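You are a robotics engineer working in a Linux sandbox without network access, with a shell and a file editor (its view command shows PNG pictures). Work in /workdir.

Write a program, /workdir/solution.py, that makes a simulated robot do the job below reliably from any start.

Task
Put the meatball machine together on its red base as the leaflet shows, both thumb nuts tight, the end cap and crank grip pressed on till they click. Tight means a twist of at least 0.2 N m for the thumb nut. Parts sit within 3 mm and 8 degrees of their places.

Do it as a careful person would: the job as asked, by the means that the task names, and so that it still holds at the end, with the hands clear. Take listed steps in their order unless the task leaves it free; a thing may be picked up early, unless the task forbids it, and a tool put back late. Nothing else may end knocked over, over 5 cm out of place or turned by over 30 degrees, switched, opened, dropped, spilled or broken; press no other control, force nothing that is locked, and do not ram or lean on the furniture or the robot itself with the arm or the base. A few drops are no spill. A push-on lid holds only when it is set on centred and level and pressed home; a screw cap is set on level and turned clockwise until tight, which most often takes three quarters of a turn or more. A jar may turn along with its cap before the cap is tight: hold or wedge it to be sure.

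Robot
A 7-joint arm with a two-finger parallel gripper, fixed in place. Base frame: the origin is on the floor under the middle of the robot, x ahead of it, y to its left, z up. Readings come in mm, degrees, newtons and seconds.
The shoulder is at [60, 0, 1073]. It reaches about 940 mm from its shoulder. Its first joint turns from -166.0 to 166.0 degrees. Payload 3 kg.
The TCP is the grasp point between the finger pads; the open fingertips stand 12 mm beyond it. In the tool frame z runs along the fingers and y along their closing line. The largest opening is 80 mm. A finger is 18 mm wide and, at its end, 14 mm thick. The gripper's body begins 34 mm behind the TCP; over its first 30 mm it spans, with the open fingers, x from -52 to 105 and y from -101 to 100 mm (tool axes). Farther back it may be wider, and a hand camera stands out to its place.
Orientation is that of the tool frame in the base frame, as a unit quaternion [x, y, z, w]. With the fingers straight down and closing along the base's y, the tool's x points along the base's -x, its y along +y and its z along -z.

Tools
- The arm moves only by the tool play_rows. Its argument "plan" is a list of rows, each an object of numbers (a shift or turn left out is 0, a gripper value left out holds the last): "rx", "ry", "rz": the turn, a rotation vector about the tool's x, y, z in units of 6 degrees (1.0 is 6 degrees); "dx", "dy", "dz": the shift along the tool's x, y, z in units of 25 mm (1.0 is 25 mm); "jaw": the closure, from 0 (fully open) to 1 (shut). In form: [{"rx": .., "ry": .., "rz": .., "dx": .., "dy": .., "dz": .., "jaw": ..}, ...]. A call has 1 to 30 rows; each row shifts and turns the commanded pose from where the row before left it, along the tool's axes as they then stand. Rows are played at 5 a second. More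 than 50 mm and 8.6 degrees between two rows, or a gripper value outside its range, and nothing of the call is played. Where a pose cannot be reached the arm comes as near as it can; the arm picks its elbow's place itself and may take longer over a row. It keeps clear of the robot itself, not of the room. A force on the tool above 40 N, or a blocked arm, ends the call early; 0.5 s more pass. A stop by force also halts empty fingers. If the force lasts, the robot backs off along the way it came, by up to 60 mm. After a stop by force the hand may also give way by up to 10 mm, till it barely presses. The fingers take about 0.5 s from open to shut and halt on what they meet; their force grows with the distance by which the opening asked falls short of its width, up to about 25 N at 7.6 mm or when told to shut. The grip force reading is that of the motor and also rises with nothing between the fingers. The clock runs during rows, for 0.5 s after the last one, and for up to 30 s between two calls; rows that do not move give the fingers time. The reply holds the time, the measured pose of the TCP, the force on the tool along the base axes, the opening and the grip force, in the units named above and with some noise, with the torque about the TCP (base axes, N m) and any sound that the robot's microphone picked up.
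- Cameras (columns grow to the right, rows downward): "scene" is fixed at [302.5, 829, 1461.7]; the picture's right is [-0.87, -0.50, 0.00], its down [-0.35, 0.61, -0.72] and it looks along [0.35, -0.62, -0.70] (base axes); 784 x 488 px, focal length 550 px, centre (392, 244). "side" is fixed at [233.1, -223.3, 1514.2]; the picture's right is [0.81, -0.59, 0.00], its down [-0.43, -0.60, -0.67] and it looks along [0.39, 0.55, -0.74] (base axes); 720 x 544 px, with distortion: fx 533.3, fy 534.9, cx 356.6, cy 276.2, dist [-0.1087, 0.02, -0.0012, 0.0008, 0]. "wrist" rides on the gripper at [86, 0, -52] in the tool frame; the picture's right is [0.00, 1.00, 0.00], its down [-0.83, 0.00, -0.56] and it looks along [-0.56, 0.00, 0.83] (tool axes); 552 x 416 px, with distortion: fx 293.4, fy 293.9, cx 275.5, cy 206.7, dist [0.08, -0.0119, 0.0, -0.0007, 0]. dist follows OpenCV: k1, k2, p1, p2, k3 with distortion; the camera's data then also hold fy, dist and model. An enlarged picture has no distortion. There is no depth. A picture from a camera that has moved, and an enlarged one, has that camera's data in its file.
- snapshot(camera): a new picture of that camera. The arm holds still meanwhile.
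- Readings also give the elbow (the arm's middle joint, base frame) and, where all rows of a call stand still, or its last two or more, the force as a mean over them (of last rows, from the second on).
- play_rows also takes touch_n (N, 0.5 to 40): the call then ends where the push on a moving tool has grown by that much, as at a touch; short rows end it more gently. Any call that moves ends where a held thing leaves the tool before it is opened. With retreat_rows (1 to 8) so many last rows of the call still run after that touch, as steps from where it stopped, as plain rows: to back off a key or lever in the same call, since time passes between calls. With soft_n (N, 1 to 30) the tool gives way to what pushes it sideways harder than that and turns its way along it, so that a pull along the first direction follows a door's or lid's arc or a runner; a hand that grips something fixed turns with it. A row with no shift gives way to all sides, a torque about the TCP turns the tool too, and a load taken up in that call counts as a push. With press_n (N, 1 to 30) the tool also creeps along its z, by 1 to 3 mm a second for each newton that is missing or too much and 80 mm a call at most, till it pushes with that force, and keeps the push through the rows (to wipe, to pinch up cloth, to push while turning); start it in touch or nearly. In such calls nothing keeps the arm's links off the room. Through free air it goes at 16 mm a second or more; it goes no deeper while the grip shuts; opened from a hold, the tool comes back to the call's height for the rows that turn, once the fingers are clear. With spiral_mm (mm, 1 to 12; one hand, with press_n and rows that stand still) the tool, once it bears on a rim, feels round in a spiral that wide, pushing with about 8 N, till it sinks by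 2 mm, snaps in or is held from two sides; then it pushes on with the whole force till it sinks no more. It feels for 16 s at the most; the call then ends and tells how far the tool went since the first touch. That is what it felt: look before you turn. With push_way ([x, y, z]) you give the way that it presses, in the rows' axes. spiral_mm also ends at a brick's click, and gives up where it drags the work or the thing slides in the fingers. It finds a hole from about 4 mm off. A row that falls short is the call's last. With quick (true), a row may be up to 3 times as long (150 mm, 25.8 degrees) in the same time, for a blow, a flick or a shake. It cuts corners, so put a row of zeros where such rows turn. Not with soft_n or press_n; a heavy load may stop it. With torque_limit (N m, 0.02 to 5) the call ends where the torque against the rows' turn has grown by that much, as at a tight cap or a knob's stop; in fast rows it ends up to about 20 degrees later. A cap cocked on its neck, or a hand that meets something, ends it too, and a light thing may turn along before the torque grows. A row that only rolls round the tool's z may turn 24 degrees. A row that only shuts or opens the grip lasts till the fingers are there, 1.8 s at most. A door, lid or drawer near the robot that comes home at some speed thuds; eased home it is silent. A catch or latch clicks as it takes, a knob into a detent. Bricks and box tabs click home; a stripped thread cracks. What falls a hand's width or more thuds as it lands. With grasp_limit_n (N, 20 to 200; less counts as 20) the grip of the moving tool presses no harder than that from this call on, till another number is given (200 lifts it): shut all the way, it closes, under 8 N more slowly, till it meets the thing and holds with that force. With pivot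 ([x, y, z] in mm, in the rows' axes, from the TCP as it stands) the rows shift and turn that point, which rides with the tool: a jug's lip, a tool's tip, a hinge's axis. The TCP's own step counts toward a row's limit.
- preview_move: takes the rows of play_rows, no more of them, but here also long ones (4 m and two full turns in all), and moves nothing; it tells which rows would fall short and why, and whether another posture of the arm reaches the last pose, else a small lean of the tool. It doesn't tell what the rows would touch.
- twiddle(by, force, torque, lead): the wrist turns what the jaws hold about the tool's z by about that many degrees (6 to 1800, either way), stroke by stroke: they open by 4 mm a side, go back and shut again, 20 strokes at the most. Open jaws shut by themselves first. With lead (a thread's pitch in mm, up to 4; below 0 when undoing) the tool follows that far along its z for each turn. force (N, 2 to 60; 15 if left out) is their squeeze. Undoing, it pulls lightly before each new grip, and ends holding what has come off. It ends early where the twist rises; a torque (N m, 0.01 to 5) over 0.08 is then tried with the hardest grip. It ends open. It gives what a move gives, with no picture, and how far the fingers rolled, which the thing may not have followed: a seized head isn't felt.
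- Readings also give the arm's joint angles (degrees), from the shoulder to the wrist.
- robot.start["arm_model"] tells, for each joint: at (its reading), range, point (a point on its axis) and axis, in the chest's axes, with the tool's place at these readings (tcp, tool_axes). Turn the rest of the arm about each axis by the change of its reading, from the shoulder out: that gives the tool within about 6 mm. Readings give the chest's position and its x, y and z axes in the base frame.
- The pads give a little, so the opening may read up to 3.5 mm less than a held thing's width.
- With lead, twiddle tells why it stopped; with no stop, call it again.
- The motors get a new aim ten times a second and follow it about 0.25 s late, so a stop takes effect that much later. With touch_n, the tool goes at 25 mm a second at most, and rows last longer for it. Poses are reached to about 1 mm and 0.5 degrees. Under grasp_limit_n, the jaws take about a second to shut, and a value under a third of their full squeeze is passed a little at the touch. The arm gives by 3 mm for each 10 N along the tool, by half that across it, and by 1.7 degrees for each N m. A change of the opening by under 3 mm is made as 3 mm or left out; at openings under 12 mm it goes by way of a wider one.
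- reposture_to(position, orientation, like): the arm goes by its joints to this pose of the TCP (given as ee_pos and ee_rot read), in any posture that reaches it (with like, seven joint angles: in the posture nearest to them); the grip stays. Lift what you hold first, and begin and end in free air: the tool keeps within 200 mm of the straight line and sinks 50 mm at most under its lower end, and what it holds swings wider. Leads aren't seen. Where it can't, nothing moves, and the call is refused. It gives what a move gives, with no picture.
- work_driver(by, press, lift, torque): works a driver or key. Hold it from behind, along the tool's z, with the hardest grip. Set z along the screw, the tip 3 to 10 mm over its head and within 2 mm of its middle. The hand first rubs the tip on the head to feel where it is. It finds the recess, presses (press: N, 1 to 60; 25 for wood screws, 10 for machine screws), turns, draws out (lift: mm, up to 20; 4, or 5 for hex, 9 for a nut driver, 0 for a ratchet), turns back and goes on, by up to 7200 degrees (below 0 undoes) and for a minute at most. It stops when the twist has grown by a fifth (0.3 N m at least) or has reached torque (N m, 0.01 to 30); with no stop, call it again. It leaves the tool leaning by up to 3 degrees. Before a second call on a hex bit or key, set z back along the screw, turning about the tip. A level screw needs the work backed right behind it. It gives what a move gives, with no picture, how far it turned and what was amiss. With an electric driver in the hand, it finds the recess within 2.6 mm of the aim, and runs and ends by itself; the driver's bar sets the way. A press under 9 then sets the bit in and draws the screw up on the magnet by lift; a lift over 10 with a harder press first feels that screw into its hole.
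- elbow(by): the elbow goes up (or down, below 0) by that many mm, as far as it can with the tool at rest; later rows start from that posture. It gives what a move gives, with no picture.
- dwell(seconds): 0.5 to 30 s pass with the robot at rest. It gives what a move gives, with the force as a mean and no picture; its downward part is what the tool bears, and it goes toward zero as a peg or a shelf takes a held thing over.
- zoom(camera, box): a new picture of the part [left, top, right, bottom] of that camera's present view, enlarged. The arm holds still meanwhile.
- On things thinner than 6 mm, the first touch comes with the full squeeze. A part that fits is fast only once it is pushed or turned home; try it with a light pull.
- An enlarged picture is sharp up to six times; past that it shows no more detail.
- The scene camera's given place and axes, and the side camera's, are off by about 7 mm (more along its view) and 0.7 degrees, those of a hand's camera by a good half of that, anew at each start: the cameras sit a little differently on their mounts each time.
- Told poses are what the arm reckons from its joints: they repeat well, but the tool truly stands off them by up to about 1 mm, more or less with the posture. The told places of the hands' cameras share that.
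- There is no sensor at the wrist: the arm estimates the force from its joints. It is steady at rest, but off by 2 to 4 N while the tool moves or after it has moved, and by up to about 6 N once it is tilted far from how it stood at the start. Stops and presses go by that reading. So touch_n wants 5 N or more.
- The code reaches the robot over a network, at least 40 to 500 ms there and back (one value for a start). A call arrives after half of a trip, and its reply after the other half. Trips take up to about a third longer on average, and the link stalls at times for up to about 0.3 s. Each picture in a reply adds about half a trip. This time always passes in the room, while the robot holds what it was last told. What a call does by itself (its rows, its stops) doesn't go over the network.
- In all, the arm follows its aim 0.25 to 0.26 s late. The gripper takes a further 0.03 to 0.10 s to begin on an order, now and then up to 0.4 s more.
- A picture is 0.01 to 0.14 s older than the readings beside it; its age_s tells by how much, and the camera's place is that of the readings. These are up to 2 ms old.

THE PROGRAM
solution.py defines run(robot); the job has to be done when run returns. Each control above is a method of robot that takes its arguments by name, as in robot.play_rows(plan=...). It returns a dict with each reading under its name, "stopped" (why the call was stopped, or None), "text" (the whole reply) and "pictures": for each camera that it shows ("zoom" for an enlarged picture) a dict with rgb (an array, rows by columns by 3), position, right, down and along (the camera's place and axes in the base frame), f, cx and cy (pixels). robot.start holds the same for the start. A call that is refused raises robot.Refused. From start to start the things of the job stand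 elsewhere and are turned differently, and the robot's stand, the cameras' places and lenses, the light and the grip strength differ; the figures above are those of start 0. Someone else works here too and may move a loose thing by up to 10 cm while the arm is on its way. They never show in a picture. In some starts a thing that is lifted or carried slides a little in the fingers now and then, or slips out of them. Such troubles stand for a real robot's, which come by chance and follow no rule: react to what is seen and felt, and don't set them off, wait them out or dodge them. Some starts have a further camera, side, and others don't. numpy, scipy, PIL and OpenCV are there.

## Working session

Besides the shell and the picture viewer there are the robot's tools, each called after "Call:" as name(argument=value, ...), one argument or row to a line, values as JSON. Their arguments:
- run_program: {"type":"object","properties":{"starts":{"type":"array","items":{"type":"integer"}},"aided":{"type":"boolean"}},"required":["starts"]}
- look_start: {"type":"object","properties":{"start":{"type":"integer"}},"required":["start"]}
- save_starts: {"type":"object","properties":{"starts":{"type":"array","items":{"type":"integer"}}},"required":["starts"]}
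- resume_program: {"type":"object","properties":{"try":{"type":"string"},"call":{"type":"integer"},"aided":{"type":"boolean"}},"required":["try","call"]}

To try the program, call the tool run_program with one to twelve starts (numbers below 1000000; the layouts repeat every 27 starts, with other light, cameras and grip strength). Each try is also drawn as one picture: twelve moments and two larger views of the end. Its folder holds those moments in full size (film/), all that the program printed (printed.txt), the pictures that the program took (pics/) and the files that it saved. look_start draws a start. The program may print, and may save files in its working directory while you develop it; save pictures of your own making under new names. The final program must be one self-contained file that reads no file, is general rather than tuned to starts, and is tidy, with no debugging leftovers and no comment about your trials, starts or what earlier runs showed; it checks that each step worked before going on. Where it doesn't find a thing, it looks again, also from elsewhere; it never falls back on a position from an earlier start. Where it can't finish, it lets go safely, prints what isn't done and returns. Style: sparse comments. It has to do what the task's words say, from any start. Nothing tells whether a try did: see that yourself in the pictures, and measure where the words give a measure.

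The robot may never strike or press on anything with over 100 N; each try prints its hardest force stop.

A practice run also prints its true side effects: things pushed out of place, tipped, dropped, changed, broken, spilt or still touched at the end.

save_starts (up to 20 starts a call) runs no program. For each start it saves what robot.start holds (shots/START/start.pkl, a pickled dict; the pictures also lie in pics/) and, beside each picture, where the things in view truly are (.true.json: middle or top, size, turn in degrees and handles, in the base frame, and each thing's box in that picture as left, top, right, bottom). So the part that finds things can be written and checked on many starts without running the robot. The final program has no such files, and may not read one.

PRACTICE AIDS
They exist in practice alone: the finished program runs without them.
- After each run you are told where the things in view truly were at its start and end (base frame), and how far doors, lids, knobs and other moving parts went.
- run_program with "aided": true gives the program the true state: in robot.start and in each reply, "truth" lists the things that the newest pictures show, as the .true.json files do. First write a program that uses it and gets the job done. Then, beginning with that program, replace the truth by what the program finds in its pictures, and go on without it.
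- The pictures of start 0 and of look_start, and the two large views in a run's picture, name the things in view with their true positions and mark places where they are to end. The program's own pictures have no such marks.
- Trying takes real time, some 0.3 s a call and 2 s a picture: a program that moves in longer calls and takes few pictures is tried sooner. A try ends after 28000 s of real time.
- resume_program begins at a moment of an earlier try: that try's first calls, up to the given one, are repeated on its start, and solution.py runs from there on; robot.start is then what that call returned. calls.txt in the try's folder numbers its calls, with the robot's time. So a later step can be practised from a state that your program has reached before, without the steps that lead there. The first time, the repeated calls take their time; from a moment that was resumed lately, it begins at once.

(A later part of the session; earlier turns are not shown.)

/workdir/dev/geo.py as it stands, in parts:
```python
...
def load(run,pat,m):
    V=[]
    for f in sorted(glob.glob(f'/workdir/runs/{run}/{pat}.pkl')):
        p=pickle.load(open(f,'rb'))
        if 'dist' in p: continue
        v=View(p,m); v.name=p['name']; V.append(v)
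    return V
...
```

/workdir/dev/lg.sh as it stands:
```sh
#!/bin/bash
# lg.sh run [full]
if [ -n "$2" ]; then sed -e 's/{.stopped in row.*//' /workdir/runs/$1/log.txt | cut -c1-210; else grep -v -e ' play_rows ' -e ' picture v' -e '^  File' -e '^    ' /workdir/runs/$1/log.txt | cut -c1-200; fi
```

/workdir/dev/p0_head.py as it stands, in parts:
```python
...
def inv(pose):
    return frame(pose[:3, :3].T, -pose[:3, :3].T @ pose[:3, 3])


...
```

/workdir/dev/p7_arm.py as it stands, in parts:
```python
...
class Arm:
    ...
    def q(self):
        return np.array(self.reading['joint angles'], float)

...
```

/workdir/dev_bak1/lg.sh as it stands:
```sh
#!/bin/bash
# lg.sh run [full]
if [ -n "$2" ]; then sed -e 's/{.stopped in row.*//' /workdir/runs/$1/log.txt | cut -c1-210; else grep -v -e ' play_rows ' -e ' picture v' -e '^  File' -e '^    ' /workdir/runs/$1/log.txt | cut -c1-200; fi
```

```bash
cd /workdir && dev/lg.sh 016_start5 f | grep -v "picture v" | head -130 | cut -c1-190 | sed -e 's/play_rows/pr/' -e "s/{'dq.*//" -e "s/{'touch_n': 8} //"
```

```text
[522 995s/1603] RESUMED /workdir/runs/015_start5/state0522.pkl
[522 995s/1603] ADVANCE crank grip force 0.0
[522 995s/1603] ADVANCE end cap grip force 0.0
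[522 995s/1607]   TAKE end cap final cost 3.1 w 18.0 open 32 tau 10 (298.5 -147.0 -1.2 | -0.4 0.5 yaw 90) q [ -11.    1.    2.  155.   14.   32. -141.]
[523 1000s/1612]     pr 1 {} (6.7 -0.7 245.2 | -0.2 0.6 yaw -0) F [-0.3 -1.6 -0.9] Tz -0.1 w 31.9  
[524 1002s/1613]     reposture_to 0 {} (6.9 -1.1 375.4 | -0.2 0.6 yaw -0) F [ 0.4 -2.1  1.2] Tz -0.05 w 31.9  
[525 1005s/1616]     reposture_to 0 {} (310.8 -138.9 103.0 | -8.1 -5.4 yaw 29) F [-0.8 -1.2 -0.9] Tz 0.01 w 31.9  
[526 1005s/1617]   resting 74 74 74 (298.2 -146.6 -1.1 | 0.0 -0.1 yaw 90) err [-0.7  0.4 -0.4] tilt 0
[527 1008s/1620]     pr 12 (302.7 -143.6 47.3 | -9.0 -4.8 yaw 30) F [-0.3 -2.9  1.6] Tz 0.05 w 31.9  
[528 1008s/1621]   resting 75 74 73 (298.1 -146.5 -1.1 | 0.0 -0.1 yaw 90) err [-0.8  0.5 -0.4] tilt 0
[529 1010s/1622]     pr 1 (302.4 -143.9 42.9 | -8.9 -4.8 yaw 30) F [ 0.  -2.7  2.5] Tz -0.1 w 31.9  
[530 1012s/1625]     pr 8 (298.1 -146.5 19.8 | -8.9 -4.8 yaw 30) F [ 1.4 -2.8  0.4] Tz 0.04 w 31.9  
[531 1014s/1627]     pr 1 {} (298.2 -146.5 19.9 | -8.9 -4.8 yaw 30) F [ 1.4 -2.9  0.5] Tz 0.04 w 16.7  
[532 1017s/1636]     pr 11 {'touch_n': 15} (298.8 -146.5 69.8 | -8.9 -4.8 yaw 30) F [ 0.7 -1.8 -2. ] Tz -0.1 w 16.7  
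[532 1017s/1636]   grasped w 16.7 force 31.2
[533 1017s/1637]   hold q 70 71 moved [ 0.2 -0.8  0.4] rot [ 0.4  0.2 -0.1] (298.2 -145.8 48.9 | 0.3 -0.5 yaw 90) err [-0.7  0.1 -0.4] tilt 0
[534 1021s/1644]     reposture_to 0 {} (0.2 -0.1 481.5 | 3.2 -9.6 yaw 105) F [ 1.  -3.3 -1.3] Tz -0.15 w 16.7  
[535 1023s/1647]     reposture_to 0 {} (0.7 0.3 260.9 | 3.2 -9.6 yaw 105) F [ 2.2 -1.3  1. ] Tz 0.03 w 16.7  
[535 1023s/1647]   brought, open 32 (0.7 0.3 260.9 | 3.2 -9.6 yaw 105) q [  23.   14.    4.  107.    1.   69. -169.]
[536 1023s/1648]   hold q 59 61 moved [ 0.9  0.1 -0.1] rot [-0.1  0.7  0. ] (0.0 0.8 240.0 | -0.1 -0.9 yaw 165) err [-0.6 -0.1 -0.6] tilt 1
[536 1023s/1649]   sight True 0.41/2553 0.41/2559 moved [-0.4 -0.   0. ] total [0.5 0.6 0.3] 0.5
[536 1023s/1649]   gates (-0.1 -0.8 213.3 | 0.0 0.0 yaw 165)
[537 1026s/1652]     pr 1 (0.4 -1.7 260.3 | 3.0 -10.5 yaw 105) F [ 1.9 -3.   0.8] Tz -0.07 w 16.7  
[538 1027s/1654]     pr 4 (0.5 -0.8 241.7 | 3.0 -10.5 yaw 105) F [ 1.6 -0.7  0.7] Tz 0.02 w 16.7  
[539 1027s/1656]   hold q 54 55 moved [ 0.1 -0.  -0.1] rot [-0.2 -0.2  0. ] (-0.3 -0.4 220.8 | -0.3 0.2 yaw 165) err [-0.3  0.6  0.2] tilt 1
[539 1027s/1657]   sight True 0.39/4057 0.39/4071 moved [-0.  -0.2  0.1] total [0.5 0.4 0.4] 0.5
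[539 1027s/1657]   gates (-0.0 -1.3 213.4 | 0.0 0.0 yaw 165)
[540 1031s/1666]     pr 6 (0.7 -1.8 230.4 | 3.0 -10.5 yaw 105) F [ 2.3 -2.5  0.7] Tz -0.05 w 16.7  
[541 1033s/1676]     pr 2 (0.9 -1.4 226.5 | 3.0 -10.5 yaw 105) F [ 0.3 -1.5  1.5] Tz 0.03 w 16.7  
[541 1033s/1676]   LOWER short -2.7 (0.1 -1.1 205.6 | -0.3 0.2 yaw 165)
[542 1034s/1682]     pr 1 {} (1.0 -1.4 226.6 | 2.6 -10.6 yaw 105) F [ 1.3 -1.8  1.3] Tz 0.05 w 31.5  
[543 1036s/1684]     pr 7 (0.9 -1.7 262.0 | 2.6 -10.6 yaw 105) F [ 0.4 -1.4 -1.7] Tz -0.1 w 31.5  
[544 1036s/1686]   sight True 0.42/2527 0.42/2527 moved [-0.   0.1  0.1] total [0.5 0.5 0.5] 0.5
[544 1036s/1686]   INSPECT end cap up 0.4 q 64 59 66 (0.1 -0.4 203.7 | 0.7 0.5 yaw 165) err [-0.8 -0.4 -1.6] tilt 2 [([576.0, 259.0, 964.0], -12.0)]
[544 1036s/1686] ADVANCE end cap grip force 0.0
[545 1039s/1688]     pr 1 {} (0.9 -1.9 261.7 | 2.6 -10.6 yaw 105) F [ 0.4 -1.5 -1.7] Tz -0.1 w 0.0  
[546 1046s/1695]     reposture_to 0 {} (-0.2 -0.3 274.1 | 0.2 -0.0 yaw -150) F [ 0.7 -2.3  0.3] Tz 0.04 w 0.0  
[547 1046s/1696]   sight True 0.48/1903 moved [ 0.2 -0.6  0.3] total [ 0.7 -0.   0.9] 0.6
[547 1046s/1696]   INSPECT end cap up 0.4 q 58 51 62 (0.3 0.7 203.7 | 1.0 0.2 yaw 165) err [-0.4  0.1 -1.3] tilt 2 [([576.0, 259.0, 964.0], -12.0)]
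[548 1050s/1700]     pr 8 (0.1 0.5 234.1 | 0.2 -0.2 yaw -150) F [-0.8 -2.2  0.7] Tz 0.13 w 0.0  
[549 1051s/1708]     pr 4 (-0.2 0.7 233.0 | 0.2 -0.0 yaw -150) F [-0.5 -1.3  1.5] Tz -0.02 w 0.0 stopped in row 4: TOUCH 
[550 1054s/1730]     pr 10 {'press_n': 12} (-0.2 1.0 232.8 | 0.0 0.2 yaw -150) F [ 0.4 -1.7 11.8] Tz 0.04 w 0.0  
[550 1054s/1730]       TEXT mean force: [0.11, -1.53, 10.97] / ft_torque: [0.24, 0.05, 0.04] / width: 0.0 / grasp_force: 24.0
[551 1057s/1752]     pr 10 {'press_n': 20} (-0.2 1.5 232.2 | -0.2 0.3 yaw -150) F [-3.  -2.4 21.1] Tz 0.04 w 0.0  
[551 1057s/1752]       TEXT mean force: [-2.43, -2.28, 19.46] / ft_torque: [0.34, 0.11, 0.04] / width: 0.0 / grasp_force: 23.8
[552 1060s/1776]     pr 10 {'press_n': 30} (-0.6 1.2 231.3 | -0.1 0.5 yaw -150) F [-8.1 -4.8 31.2] Tz -0.06 w 0.0  {'heard': 'snap'}
[552 1060s/1776]       TEXT mean force: [-7.36, -4.32, 28.7] / ft_torque: [0.31, 0.1, -0.06] / width: 0.0 / grasp_force: 23.9 / heard: snap
[553 1061s/1790]     pr 10 {} (-0.8 1.6 231.8 | -0.2 0.6 yaw -150) F [-3.6 -4.1  4.9] Tz 0.04 w 0.8 stopped in row 4: the force on the tool passed its limit at 46 N (the readings are 
[554 1064s/1797]     pr 9 {'touch_n': 15} (-1.0 1.7 273.2 | -0.4 0.8 yaw -150) F [ 0.5 -3.  -1.5] Tz -0.21 w 0.0  {'stops so far': '1, the hardest at 46 N'}
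[555 1064s/1798]   sight True 0.50/1900 moved [-0.2  0.2  0.2] total [0.4 0.2 1.1] 1.1
[555 1064s/1798]   INSPECT end cap up -0.1 q 54 40 59 (-0.4 1.0 203.2 | 0.3 0.5 yaw 164) err [-0.4 -0.4 -0.5] tilt 1 [([577.0, 260.0, 963.0], -12.0)]
[555 1064s/1798] ADVANCE crank grip grip force 0.1
[555 1064s/1803]   TAKE crank grip final cost 4.1 w 20.0 open 34 tau 40 (233.3 -33.7 7.7 | 29.2 60.7 yaw 64) q [-9. 49.  2. 82. 14. 94. 17.]
[556 1072s/1809]     pr 1 {} (-0.7 1.5 273.1 | -0.4 0.8 yaw -151) F [ 0.5 -2.9 -1.6] Tz -0.21 w 33.8  {'stops so far': '1, the hardest at 46 N'}
[557 1073s/1811]     reposture_to 0 {} (0.3 1.2 332.8 | -0.4 0.8 yaw -151) F [-0.5 -3.   0.8] Tz -0.08 w 33.8  {'stops so far': '1, the hardest at 46 N', 'dq': np.float64(0.2), 'q': array([ 
[558 1076s/1813]     reposture_to 0 {} (273.3 37.7 73.8 | -21.1 -40.1 yaw -119) F [ 2.1 -1.9 -2.2] Tz -0.26 w 33.8  {'stops so far': '1, the hardest at 46 N', 'dq': np.float64(0.8), 'q': arr
[559 1076s/1814]   resting 60 60 (233.2 -33.4 7.6 | 29.0 60.9 yaw 66) err [-0.4 -0.1 -1.4] tilt 87
[560 1080s/1817]     pr 12 (252.7 0.9 34.0 | -21.2 -40.5 yaw -119) F [ 2.3 -3.1 -0.5] Tz -0.28 w 33.8  {'stops so far': '1, the hardest at 46 N'}
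[561 1080s/1818]   resting 62 61 (233.2 -33.3 7.9 | 29.2 60.7 yaw 65) err [-0.3  0.  -0.9] tilt 87
[562 1081s/1819]     pr 1 (251.4 -1.6 31.7 | -21.2 -40.5 yaw -119) F [ 3.4 -4.7  1. ] Tz -0.22 w 33.8  {'stops so far': '1, the hardest at 46 N'}
[563 1084s/1821]     pr 8 (242.7 -16.4 15.6 | -21.2 -40.5 yaw -119) F [ 1.4 -3.6 -0.2] Tz -0.24 w 33.8  {'stops so far': '1, the hardest at 46 N'}
[564 1085s/1826]     pr 1 {} (243.3 -16.7 16.1 | -21.1 -40.5 yaw -119) F [ 0.3 -3.3  1.3] Tz -0.28 w 19.0  {'stops so far': '1, the hardest at 46 N'}
[565 1088s/1835]     pr 10 {'touch_n': 15} (243.7 -17.6 64.8 | -21.2 -40.5 yaw -119) F [ 0.9 -3.6 -2.5] Tz -0.49 w 19.0  {'stops so far': '1, the hardest at 46 N'}
[565 1088s/1835]   grasped w 19.0 force 31.7
[566 1088s/1837]   hold q 71 70 moved [-0.5  0.5 -1.1] rot [ 0.2 -1.1 -0.5] (234.4 -33.6 56.5 | 28.6 61.2 yaw 69) err [-0.3  0.9 -1. ] tilt 88
[567 1093s/1850]     reposture_to 0 {} (72.5 -0.3 319.9 | -39.0 0.1 yaw -1) F [ 0.9 -0.2 -0.6] Tz -0.09 w 19.0  {'stops so far': '1, the hardest at 46 N', 'dq': np.float64(0.6), 'q': array([
[568 1094s/1852]     reposture_to 0 {} (72.5 0.5 259.2 | -38.9 -0.0 yaw -1) F [ 0.9 -1.2  0.4] Tz 0.07 w 19.0  {'stops so far': '1, the hardest at 46 N', 'dq': np.float64(0.6), 'q': array([ 
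[568 1094s/1852]   brought, open 34 (72.5 0.5 259.2 | -38.9 -0.0 yaw -1) q [   9.    4.    2.  127.   50.   54. -112.]
[569 1094s/1853]   hold q 79 78 moved [-0.  -0.7  0.8] rot [-0.1  1.9  0.6] (65.4 0.6 239.7 | -1.9 0.5 yaw 179) err [-0.4  0.6 -1. ] tilt 1
[569 1094s/1854]   sight True 0.41/2160 0.42/2144 moved [ 2.   0.1 -0.5] total [2.5 0.3 0.6] 0.7
[569 1094s/1854]   gates (67.0 -0.2 227.7 | 0.0 0.0 yaw 180)
[570 1097s/1858]     pr 2 (75.0 -0.6 253.9 | -41.1 0.1 yaw -0) F [-0.7 -0.8  0.3] Tz -0.12 w 19.0  {'stops so far': '1, the hardest at 46 N'}
[571 1097s/1859]   hold q 78 79 moved [-0.1 -0.4 -0.2] rot [ 0.3 -0.2  0. ] (67.1 0.1 234.9 | 0.5 -0.1 yaw 179) err [-0.8  0.6 -0.3] tilt 1
[571 1097s/1861]   sight True 0.43/3391 0.43/3404 moved [ 0.1 -0.   0.1] total [2.6 0.3 0.7] 0.5
[571 1097s/1861]   gates (67.1 -0.2 227.5 | 0.0 0.0 yaw 180)
[572 1101s/1867]     pr 6 (75.3 -0.6 242.3 | -40.6 -0.0 yaw -0) F [ 1.  -1.4  0.3] Tz -0.04 w 19.0  {'stops so far': '1, the hardest at 46 N'}
[573 1103s/1869]     pr 3 (75.3 -0.6 231.8 | -40.4 0.1 yaw 0) F [-0.2 -1.2  0.7] Tz 0.07 w 19.0  {'stops so far': '1, the hardest at 46 N'}
[574 1104s/1872]     pr 5 (75.3 -0.8 222.5 | -40.5 -0.0 yaw 0) F [ 1.2 -1.7  2.9] Tz 0.09 w 19.0  {'stops so far': '1, the hardest at 46 N'}
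[574 1104s/1872]   LOWER short -3.6 (67.6 -0.1 203.4 | -0.1 -0.2 yaw 180)
[575 1106s/1875]     pr 1 {} (75.3 -0.8 222.7 | -40.5 -0.0 yaw 0) F [ 1.1 -1.6  3. ] Tz 0.09 w 33.8  {'stops so far': '1, the hardest at 46 N'}
[576 1108s/1877]     pr 8 (75.1 -0.7 259.6 | -40.5 -0.0 yaw 0) F [ 1.9 -0.1 -0.9] Tz -0.07 w 33.8  {'stops so far': '1, the hardest at 46 N'}
[577 1108s/1879]   sight True 0.44/1814 0.44/1811 moved [-0.3  0.1 -0.4] total [2.3 0.4 0.3] 0.6
[577 1108s/1879]   TROUBLE in inspect the crank grip isn't seen in its place
[577 1108s/1879]   TROUBLE in advance the crank grip isn't seen in its place
[577 1108s/1879] RECOVER
[578 1111s/1881]     dwell 0 {'seconds': 0.5} (75.4 -1.0 259.7 | -40.5 0.0 yaw 0) F [ 1.9 -0.1 -1. ] Tz -0.07 w 33.8  {'stops so far': '1, the hardest at 46 N'}
[579 1112s/1882]     pr 1 {'touch_n': 25} (75.5 -1.0 261.0 | -40.4 0.1 yaw -0) F [ 1.3 -0.9 -1.5] Tz -0.18 w 33.8  {'stops so far': '1, the hardest at 46 N'}
[579 1112s/1882] ADVANCE crank grip grip force 0.1
[579 1112s/1882] LOOK NEAR [ 65.   -0.1 202. ] missing ['crank grip']
[580 1114s/1883]     reposture_to 0 {} (74.7 -1.2 321.1 | -40.5 0.0 yaw 0) F [ 0.8 -0.7  0. ] Tz -0.04 w 33.8  {'stops so far': '1, the hardest at 46 N', 'dq': np.float64(0.2), 'q': array([ 
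[581 1116s/1885]     reposture_to 0 {} (-112.7 -35.2 281.0 | 48.7 7.5 yaw 4) F [-1.3 -3.  -0.3] Tz 0.2 w 33.8  {'stops so far': '1, the hardest at 46 N', 'dq': np.float64(0.8), 'q': array([ 
[586 1121s/1892]     reposture_to 0 {} (22.6 -120.1 319.7 | 19.9 8.2 yaw -47) F [ 0.5 -0.2  1.4] Tz -0.15 w 33.8  {'stops so far': '1, the hardest at 46 N', 'dq': np.float64(0.2), 'q': array
[591 1126s/1899]     reposture_to 0 {} (160.4 7.3 320.2 | -4.8 -13.5 yaw -45) F [-1.1 -1.7 -0.4] Tz -0.11 w 33.8  {'stops so far': '1, the hardest at 46 N', 'dq': np.float64(0.2), 'q': array
[596 1130s/1905]     reposture_to 0 {} (10.5 24.0 295.8 | 26.3 -3.8 yaw 2) F [ 0.4 -4.5  0.1] Tz -0.04 w 33.8  {'stops so far': '1, the hardest at 46 N', 'dq': np.float64(0.3), 'q': array([ 
[600 1130s/1912]   sight True 0.44/11841 0.44/11836 moved [-1.8  0.  -1. ] total [ 0.5  0.4 -0.7] 0.5
[600 1130s/1918]   looked [('crank grip', '(69.4 -0.1 190.2 | 0.2 0.0 yaw 89) err [-0.6  0.3 -0.3] tilt 0')] missing []
[600 1130s/1919]   TAKE crank grip final cost 1.4 w 22.4 open 36 tau 0 (69.4 -0.1 190.2 | 0.2 0.0 yaw 89) q [ 20.   1.  -0. 119.   0.  60. -40.]
[601 1145s/1929]     pr 1 {} (12.3 24.0 296.8 | 26.1 -3.7 yaw 2) F [ 0.4 -4.4  0.1] Tz -0.04 w 36.9  {'stops so far': '1, the hardest at 46 N'}
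[602 1146s/1931]     reposture_to 0 {} (70.1 -0.1 308.4 | -0.6 0.2 yaw -31) F [ 0.1 -0.4  0.3] Tz 0.02 w 36.9  {'stops so far': '1, the hardest at 46 N', 'dq': np.float64(4.8), 'q': array([ 
[603 1146s/1932]   resting 49 49 49 (69.5 -0.2 189.9 | 0.0 -0.1 yaw 89) err [-0.5  0.1 -0.6] tilt 0
[604 1150s/1935]     pr 12 (69.7 -0.1 249.8 | -0.1 0.0 yaw -31) F [-0.7 -1.8  1.3] Tz 0.02 w 36.9  {'stops so far': '1, the hardest at 46 N'}
[605 1150s/1936]   resting 51 50 50 (69.5 -0.0 189.8 | 0.0 -0.1 yaw 89) err [-0.5  0.3 -0.7] tilt 0
[606 1152s/1937]     pr 1 (69.5 -0.2 245.0 | -0.1 0.0 yaw -31) F [-2.3 -2.   2.2] Tz -0.04 w 36.9  {'stops so far': '1, the hardest at 46 N'}
[607 1153s/1938]     pr 1 {} (69.8 -0.0 246.4 | -0.1 0.2 yaw -31) F [-0.7 -2.5  0.8] Tz -0.09 w 36.9  {'stops so far': '1, the hardest at 46 N'}
[608 1156s/1952]     pr 9 (70.6 0.4 234.6 | -0.1 0.0 yaw -31) F [-0.5 -1.5 -0.5] Tz -0.08 w 36.9 stopped in row 8: TOUCH {'heard': 'pop', 'stops so far': '1, the hardes
[608 1156s/1952]   TROUBLE in grasp the fingers met something at the crank grip
[608 1156s/1952]   TROUBLE in take the fingers met something at the crank grip
[608 1156s/1952]   TROUBLE in advance the fingers met something at the crank grip
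[608 1156s/1952] RECOVER
[609 1157s/1954]     dwell 0 {'seconds': 0.5} (69.7 0.1 234.7 | -0.0 0.1 yaw -31) F [ 1.4 -2.2 -0.6] Tz 0.04 w 36.9  {'stops so far': '1, the hardest at 46 N'}
[610 1161s/1957]     pr 15 {'touch_n': 25} (69.7 -0.1 308.0 | -0.1 0.2 yaw -31) F [ 0.2 -1.7 -2.8] Tz -0.14 w 36.9  {'stops so far': '1, the hardest at 46 N'}
[610 1161s/1957] ADVANCE crank grip grip force 0.1
[610 1161s/1957] LOOK NEAR [ 69.4  -0.1 190.2] missing []
[611 1164s/1959]     reposture_to 0 {} (-107.8 -36.2 281.2 | 48.5 7.4 yaw 5) F [-0.8 -2.4  1.5] Tz 0.08 w 36.9  {'stops so far': '1, the hardest at 46 N', 'dq': np.float64(0.5), 'q': array([
[616 1169s/1965]     reposture_to 0 {} (27.4 -120.2 321.1 | 19.8 8.3 yaw -46) F [ 0.3 -0.6 -1.1] Tz 0.0 w 36.9  {'stops so far': '1, the hardest at 46 N', 'dq': np.float64(0.7), 'q': array([
[621 1174s/1970]     reposture_to 0 {} (164.2 7.5 321.0 | -4.4 -13.6 yaw -45) F [ 0.2 -2.1 -1.3] Tz 0.0 w 36.9  {'stops so far': '1, the hardest at 46 N', 'dq': np.float64(1.1), 'q': array([
[626 1178s/1976]     reposture_to 0 {} (15.0 23.9 296.3 | 26.2 -3.8 yaw 2) F [-0.8 -4.  -1.2] Tz 0.04 w 36.9  {'stops so far': '1, the hardest at 46 N', 'dq': np.float64(0.4), 'q': array([ 3
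[630 1178s/1983]   sight True 0.45/11098 0.45/11094 moved [-0.5  0.1  0.3] total [-0.   0.5 -0.4] 0.5
[630 1178s/1983]   looked [] missing []
[630 1178s/1985]   TAKE crank grip final cost 1.4 w 22.4 open 36 tau 0 (69.8 -0.1 189.6 | 0.2 -0.1 yaw 89) q [ 20.   1.  -0. 119.   0.  61. -55.]
[631 1186s/1989]     pr 1 {} (15.4 23.8 296.4 | 26.1 -3.8 yaw 2) F [-0.4 -3.9 -1.4] Tz -0.03 w 36.9  {'stops so far': '1, the hardest at 46 N'}
[632 1188s/1990]     reposture_to 0 {} (69.8 -0.1 315.3 | -0.1 0.2 yaw -16) F [ 1.4 -0.1  0.9] Tz -0.04 w 36.9  {'stops so far': '1, the hardest at 46 N', 'dq': np.float64(3.6), 'q': array([
[633 1188s/1991]   resting 48 48 48 (70.1 -0.2 189.7 | 0.0 -0.1 yaw 89) err [-0.5  0.3 -0.5] tilt 0
[634 1192s/1993]     pr 12 (69.6 0.3 258.9 | -0.0 0.1 yaw -16) F [ 0.6 -1.4 -0.4] Tz 0.06 w 36.9  {'stops so far': '1, the hardest at 46 N'}
[635 1192s/1994]   resting 51 51 52 (70.2 -0.1 189.9 | 0.0 -0.1 yaw 89) err [-0.3  0.4 -0.3] tilt 0
[636 1194s/1995]     pr 1 (69.7 0.5 255.2 | -0.0 0.1 yaw -16) F [-1.8 -1.3  0.1] Tz 0.11 w 36.9  {'stops so far': '1, the hardest at 46 N'}
[637 1197s/1997]     pr 9 (70.2 -0.2 230.5 | -0.0 0.1 yaw -16) F [-2.2 -1.2  2.5] Tz -0.03 w 36.9  {'stops so far': '1, the hardest at 46 N'}
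[638 1198s/1999]     pr 1 {} (70.2 -0.2 230.6 | -0.0 0.1 yaw -16) F [-2.2 -1.2  2.4] Tz -0.03 w 21.3  {'stops so far': '1, the hardest at 46 N'}
[639 1201s/2006]     pr 11 {'touch_n': 15} (83.0 -13.2 278.7 | -0.0 0.1 yaw -16) F [ 0.8 -2.3 -1.7] Tz -0.13 w 21.3  {'stops so far': '1, the hardest at 46 N'}
[639 1201s/2006]   grasped w 21.3 force 31.1
```

View /workdir/runs/016_start5/film.png

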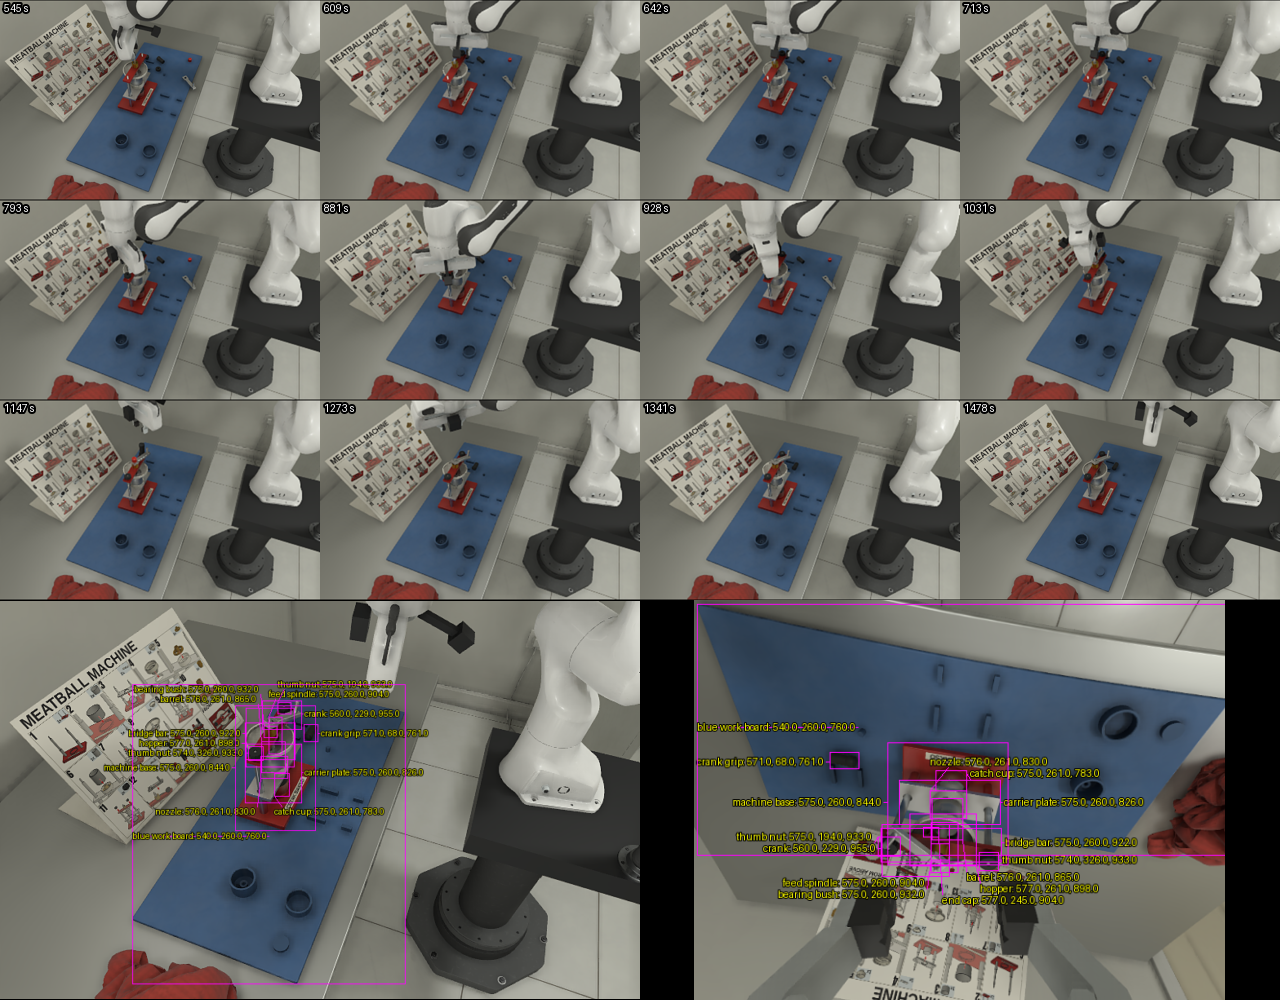

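```bash
cd /workdir && cat dev/mont.py; dev/lg.sh 016_start5 f | grep "picture v" | head -22 | tr '\n' ' ' | cut -c1-1200; python3 - <<'EOF'
import cv2,numpy as np
ims=[cv2.resize(cv2.imread(f'/workdir/runs/016_start5/v{n:03d}.jpg'),(552,416)) for n in (6,7,8,12,13,14)]
cv2.imwrite('/tmp/m.png',np.vstack([np.hstack(ims[:3]),np.hstack(ims[3:])]))
EOF
```

```text
import sys,pickle,numpy as np
from PIL import Image
def load(f):
    if f.endswith('.pkl'): return pickle.load(open(f,'rb'))['rgb']
    return np.array(Image.open(f).convert('RGB'))
def mont(ims,cols,out,scale=1):
    h=max(i.shape[0] for i in ims); w=max(i.shape[1] for i in ims)
    rows=(len(ims)+cols-1)//cols
    W=Image.new('RGB',(w*cols,h*rows))
    for k,im in enumerate(ims): W.paste(Image.fromarray(im),((k%cols)*w,(k//cols)*h))
    if scale!=1: W=W.resize((int(W.width*scale),int(W.height*scale)),Image.LANCZOS)
    W.save(out)
if __name__=='__main__':
    mont([load(f) for f in sys.argv[3:]],int(sys.argv[2]),sys.argv[1])
[526 1005s/1617]     picture v001 f 1281 [528 1008s/1621]     picture v002 f 972 [533 1017s/1637]     picture v003 f 716 [536 1023s/1648]     picture v004 f 411 [539 1027s/1656]     picture v005 f 537 [544 1036s/1685]     picture v006 f 390 [547 1046s/1696]     picture v007 f 413 [555 1064s/1797]     picture v008 f 412 [559 1076s/1814]     picture v009 f 1051 [561 1080s/1818]     picture v010 f 713 [566 1088s/1837]     picture v011 f 674 [569 1094s/1853]     picture v012 f 317 [571 1097s/1859]     picture v013 f 420 [577 1108s/1878]     picture v014 f 305 [585 1116s/1889]     picture v015 f 960 [590 1121s/1896]     picture v016 f 815 [595 1126s/1903]     picture v017 f 815 [600 1130s/1908]     picture v018 f 868 [603 1146s/1932]     picture v019 f 954 [605 1150s/1936]     picture v020 f 658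 [615 1164s/1962]     picture v021 f 954 [620 1169s/1968]     picture v022 f 815 
```

View /tmp/m.png

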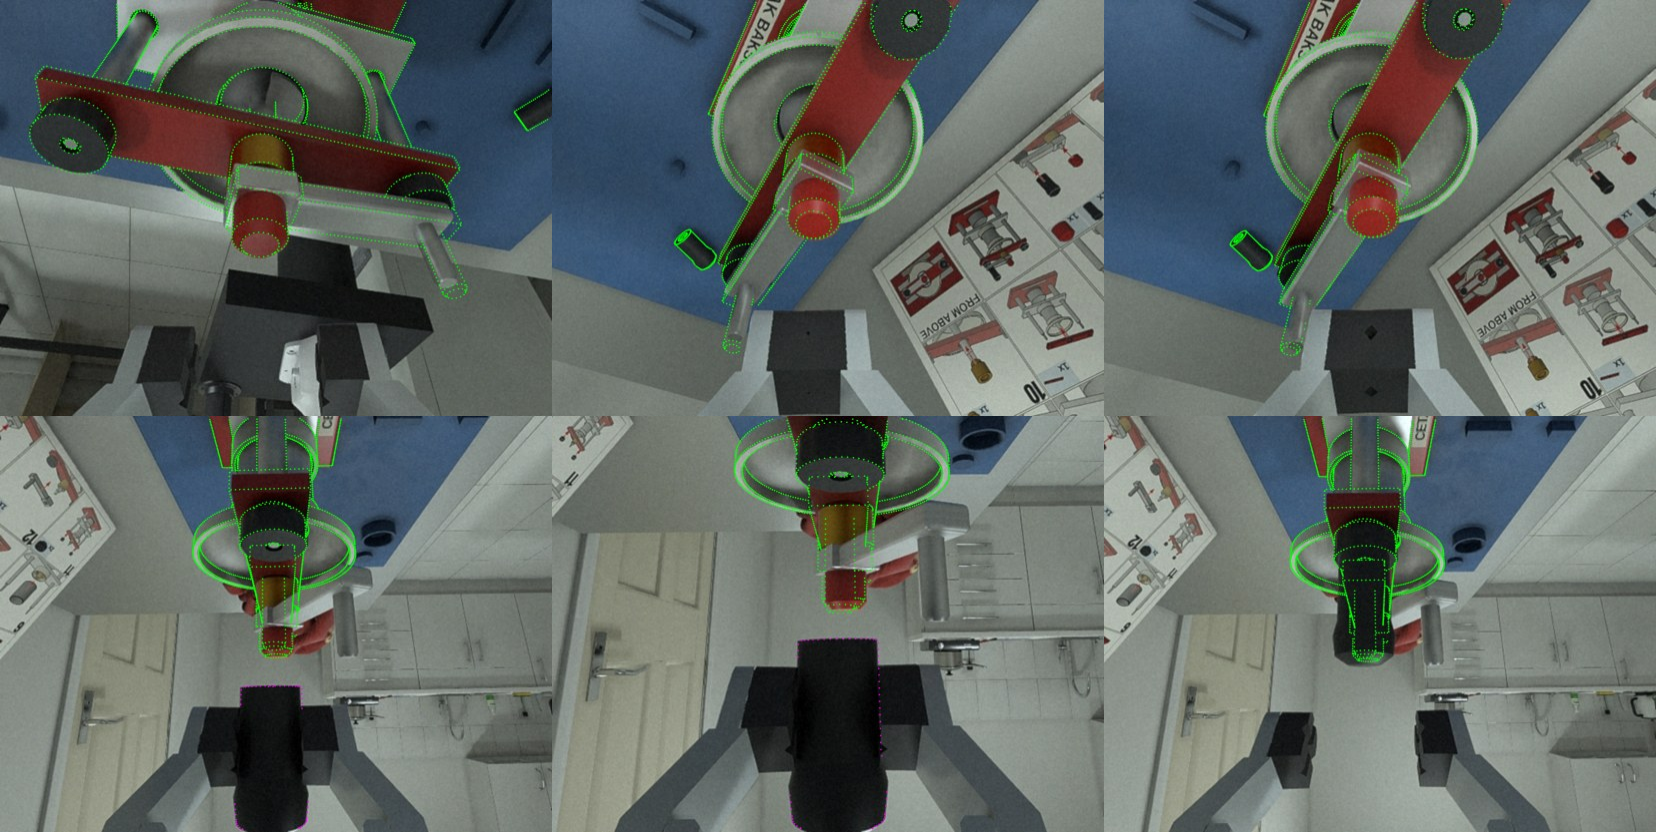

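```bash
cd /workdir && python3 - <<'EOF'
import cv2,numpy as np,pickle
ims=[]
for n in range(1,24):
    m=pickle.load(open(f'/workdir/runs/016_start5/v{n:03d}.pkl','rb')); T=m['truth']
    print(n,[(k[:6],t['centre'],t['yaw'],t['tilt']) for k in ('crank','end cap','bearing bush','feed spindle') for t in T.get(k,[])])
    if n in (15,16,17,18):
        im=cv2.imdecode(m['png'],1)[...,::-1]
        p=(m['base']@[30,0,200,1]); q=(np.linalg.inv(m['told']@m['fix'])@p)[:3]; u,v=(q[:2]/q[2]*m['focal']+m['centre']).astype(int)
        im=cv2.copyMakeBorder(im,400,400,400,400,0)[v+100:v+700,u+50:u+750]; ims.append(im)
cv2.imwrite('/tmp/m.png',np.vstack([np.hstack(ims[:2]),np.hstack(ims[2:])]))
EOF
```

```text
1 [('crank', [575.0, 227.0, 960.0], -90.0, 5), ('end ca', [430.0, -40.0, 758.0], -90.0, 0), ('bearin', [575.0, 260.0, 933.0], -110.0, 1), ('feed s', [576.0, 260.0, 904.0], -89.0, 0)]
2 [('crank', [575.0, 227.0, 960.0], -90.0, 5), ('end ca', [430.0, -40.0, 758.0], -90.0, 0), ('bearin', [575.0, 260.0, 933.0], -110.0, 1), ('feed s', [576.0, 260.0, 904.0], -89.0, 0)]
3 [('crank', [575.0, 227.0, 960.0], -90.0, 5), ('end ca', [431.0, -40.0, 808.0], -90.0, 0), ('bearin', [575.0, 260.0, 933.0], -110.0, 1), ('feed s', [576.0, 260.0, 904.0], -89.0, 0)]
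4 [('crank', [575.0, 227.0, 960.0], -90.0, 5), ('end ca', [577.0, 259.0, 999.0], -15.0, 1), ('bearin', [575.0, 260.0, 933.0], -110.0, 1), ('feed s', [576.0, 260.0, 904.0], -89.0, 0)]
5 [('crank', [575.0, 227.0, 960.0], -90.0, 5), ('end ca', [575.0, 260.0, 979.0], -15.0, 1), ('bearin', [575.0, 260.0, 933.0], -110.0, 1), ('feed s', [576.0, 260.0, 904.0], -89.0, 0)]
6 [('crank', [575.0, 227.0, 960.0], -90.0, 5), ('end ca', [576.0, 259.0, 964.0], -12.0, 2), ('bearin', [575.0, 260.0, 933.0], -110.0, 1), ('feed s', [576.0, 260.0, 904.0], -89.0, 0)]
7 [('crank', [575.0, 227.0, 960.0], -90.0, 5), ('end ca', [576.0, 259.0, 964.0], -12.0, 2), ('bearin', [575.0, 260.0, 933.0], -110.0, 1), ('feed s', [576.0, 260.0, 904.0], -89.0, 0)]
8 [('crank', [577.0, 228.0, 961.0], -90.0, 1), ('end ca', [577.0, 260.0, 963.0], -12.0, 1), ('bearin', [576.0, 260.0, 932.0], -110.0, 1), ('feed s', [576.0, 260.0, 904.0], -89.0, 1)]
9 [('crank', [577.0, 228.0, 961.0], -90.0, 1), ('end ca', [577.0, 260.0, 963.0], -12.0, 1), ('bearin', [576.0, 260.0, 932.0], -110.0, 1), ('feed s', [576.0, 260.0, 904.0], -89.0, 1)]
10 [('crank', [577.0, 228.0, 961.0], -90.0, 1), ('end ca', [577.0, 260.0, 963.0], -12.0, 1), ('bearin', [576.0, 260.0, 932.0], -110.0, 1), ('feed s', [576.0, 260.0, 904.0], -89.0, 1)]
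11 [('crank', [577.0, 228.0, 961.0], -90.0, 1), ('end ca', [577.0, 260.0, 963.0], -12.0, 1), ('bearin', [576.0, 260.0, 932.0], -111.0, 1), ('feed s', [576.0, 260.0, 904.0], -89.0, 1)]
12 [('crank', [562.0, 233.0, 963.0], -114.0, 2), ('end ca', [575.0, 262.0, 963.0], -37.0, 2), ('bearin', [575.0, 261.0, 933.0], -113.0, 3), ('feed s', [576.0, 260.0, 904.0], -114.0, 2)]
13 [('crank', [562.0, 233.0, 963.0], -114.0, 2), ('end ca', [575.0, 262.0, 963.0], -37.0, 2), ('bearin', [575.0, 261.0, 933.0], -113.0, 3), ('feed s', [576.0, 260.0, 904.0], -114.0, 2)]
14 [('crank', [562.0, 233.0, 963.0], -114.0, 2), ('end ca', [575.0, 262.0, 963.0], -37.0, 2), ('bearin', [575.0, 261.0, 933.0], -113.0, 3), ('feed s', [576.0, 260.0, 904.0], -114.0, 2)]
15 [('crank', [562.0, 233.0, 963.0], -114.0, 2), ('end ca', [575.0, 262.0, 963.0], -37.0, 2), ('bearin', [575.0, 261.0, 933.0], -113.0, 3), ('feed s', [576.0, 260.0, 904.0], -114.0, 2)]
16 [('crank', [562.0, 233.0, 963.0], -114.0, 2), ('end ca', [575.0, 262.0, 963.0], -37.0, 2), ('bearin', [575.0, 261.0, 933.0], -113.0, 3), ('feed s', [576.0, 260.0, 904.0], -114.0, 2)]
17 [('crank', [562.0, 233.0, 963.0], -114.0, 2), ('end ca', [575.0, 262.0, 963.0], -37.0, 2), ('bearin', [575.0, 261.0, 933.0], -113.0, 3), ('feed s', [576.0, 260.0, 904.0], -114.0, 2)]
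18 [('crank', [562.0, 233.0, 963.0], -114.0, 2), ('end ca', [575.0, 262.0, 963.0], -37.0, 2), ('bearin', [575.0, 261.0, 933.0], -113.0, 3), ('feed s', [576.0, 260.0, 904.0], -114.0, 2)]
19 [('crank', [562.0, 233.0, 963.0], -114.0, 2), ('end ca', [575.0, 262.0, 963.0], -37.0, 2), ('bearin', [575.0, 261.0, 933.0], -113.0, 3), ('feed s', [576.0, 260.0, 904.0], -114.0, 2)]
20 [('crank', [562.0, 233.0, 963.0], -114.0, 2), ('end ca', [575.0, 262.0, 963.0], -37.0, 2), ('bearin', [575.0, 261.0, 933.0], -113.0, 3), ('feed s', [576.0, 260.0, 904.0], -114.0, 2)]
21 [('crank', [560.0, 229.0, 955.0], -114.0, 15), ('end ca', [577.0, 245.0, 904.0], 129.0, 86), ('bearin', [575.0, 260.0, 932.0], -113.0, 1), ('feed s', [575.0, 260.0, 904.0], -114.0, 2)]
22 [('crank', [560.0, 229.0, 955.0], -114.0, 15), ('end ca', [577.0, 245.0, 904.0], 129.0, 86), ('bearin', [575.0, 260.0, 932.0], -113.0, 1), ('feed s', [575.0, 260.0, 904.0], -114.0, 2)]
23 [('crank', [560.0, 229.0, 955.0], -114.0, 15), ('end ca', [577.0, 245.0, 904.0], 129.0, 86), ('bearin', [575.0, 260.0, 932.0], -113.0, 1), ('feed s', [575.0, 260.0, 904.0], -114.0, 2)]
```

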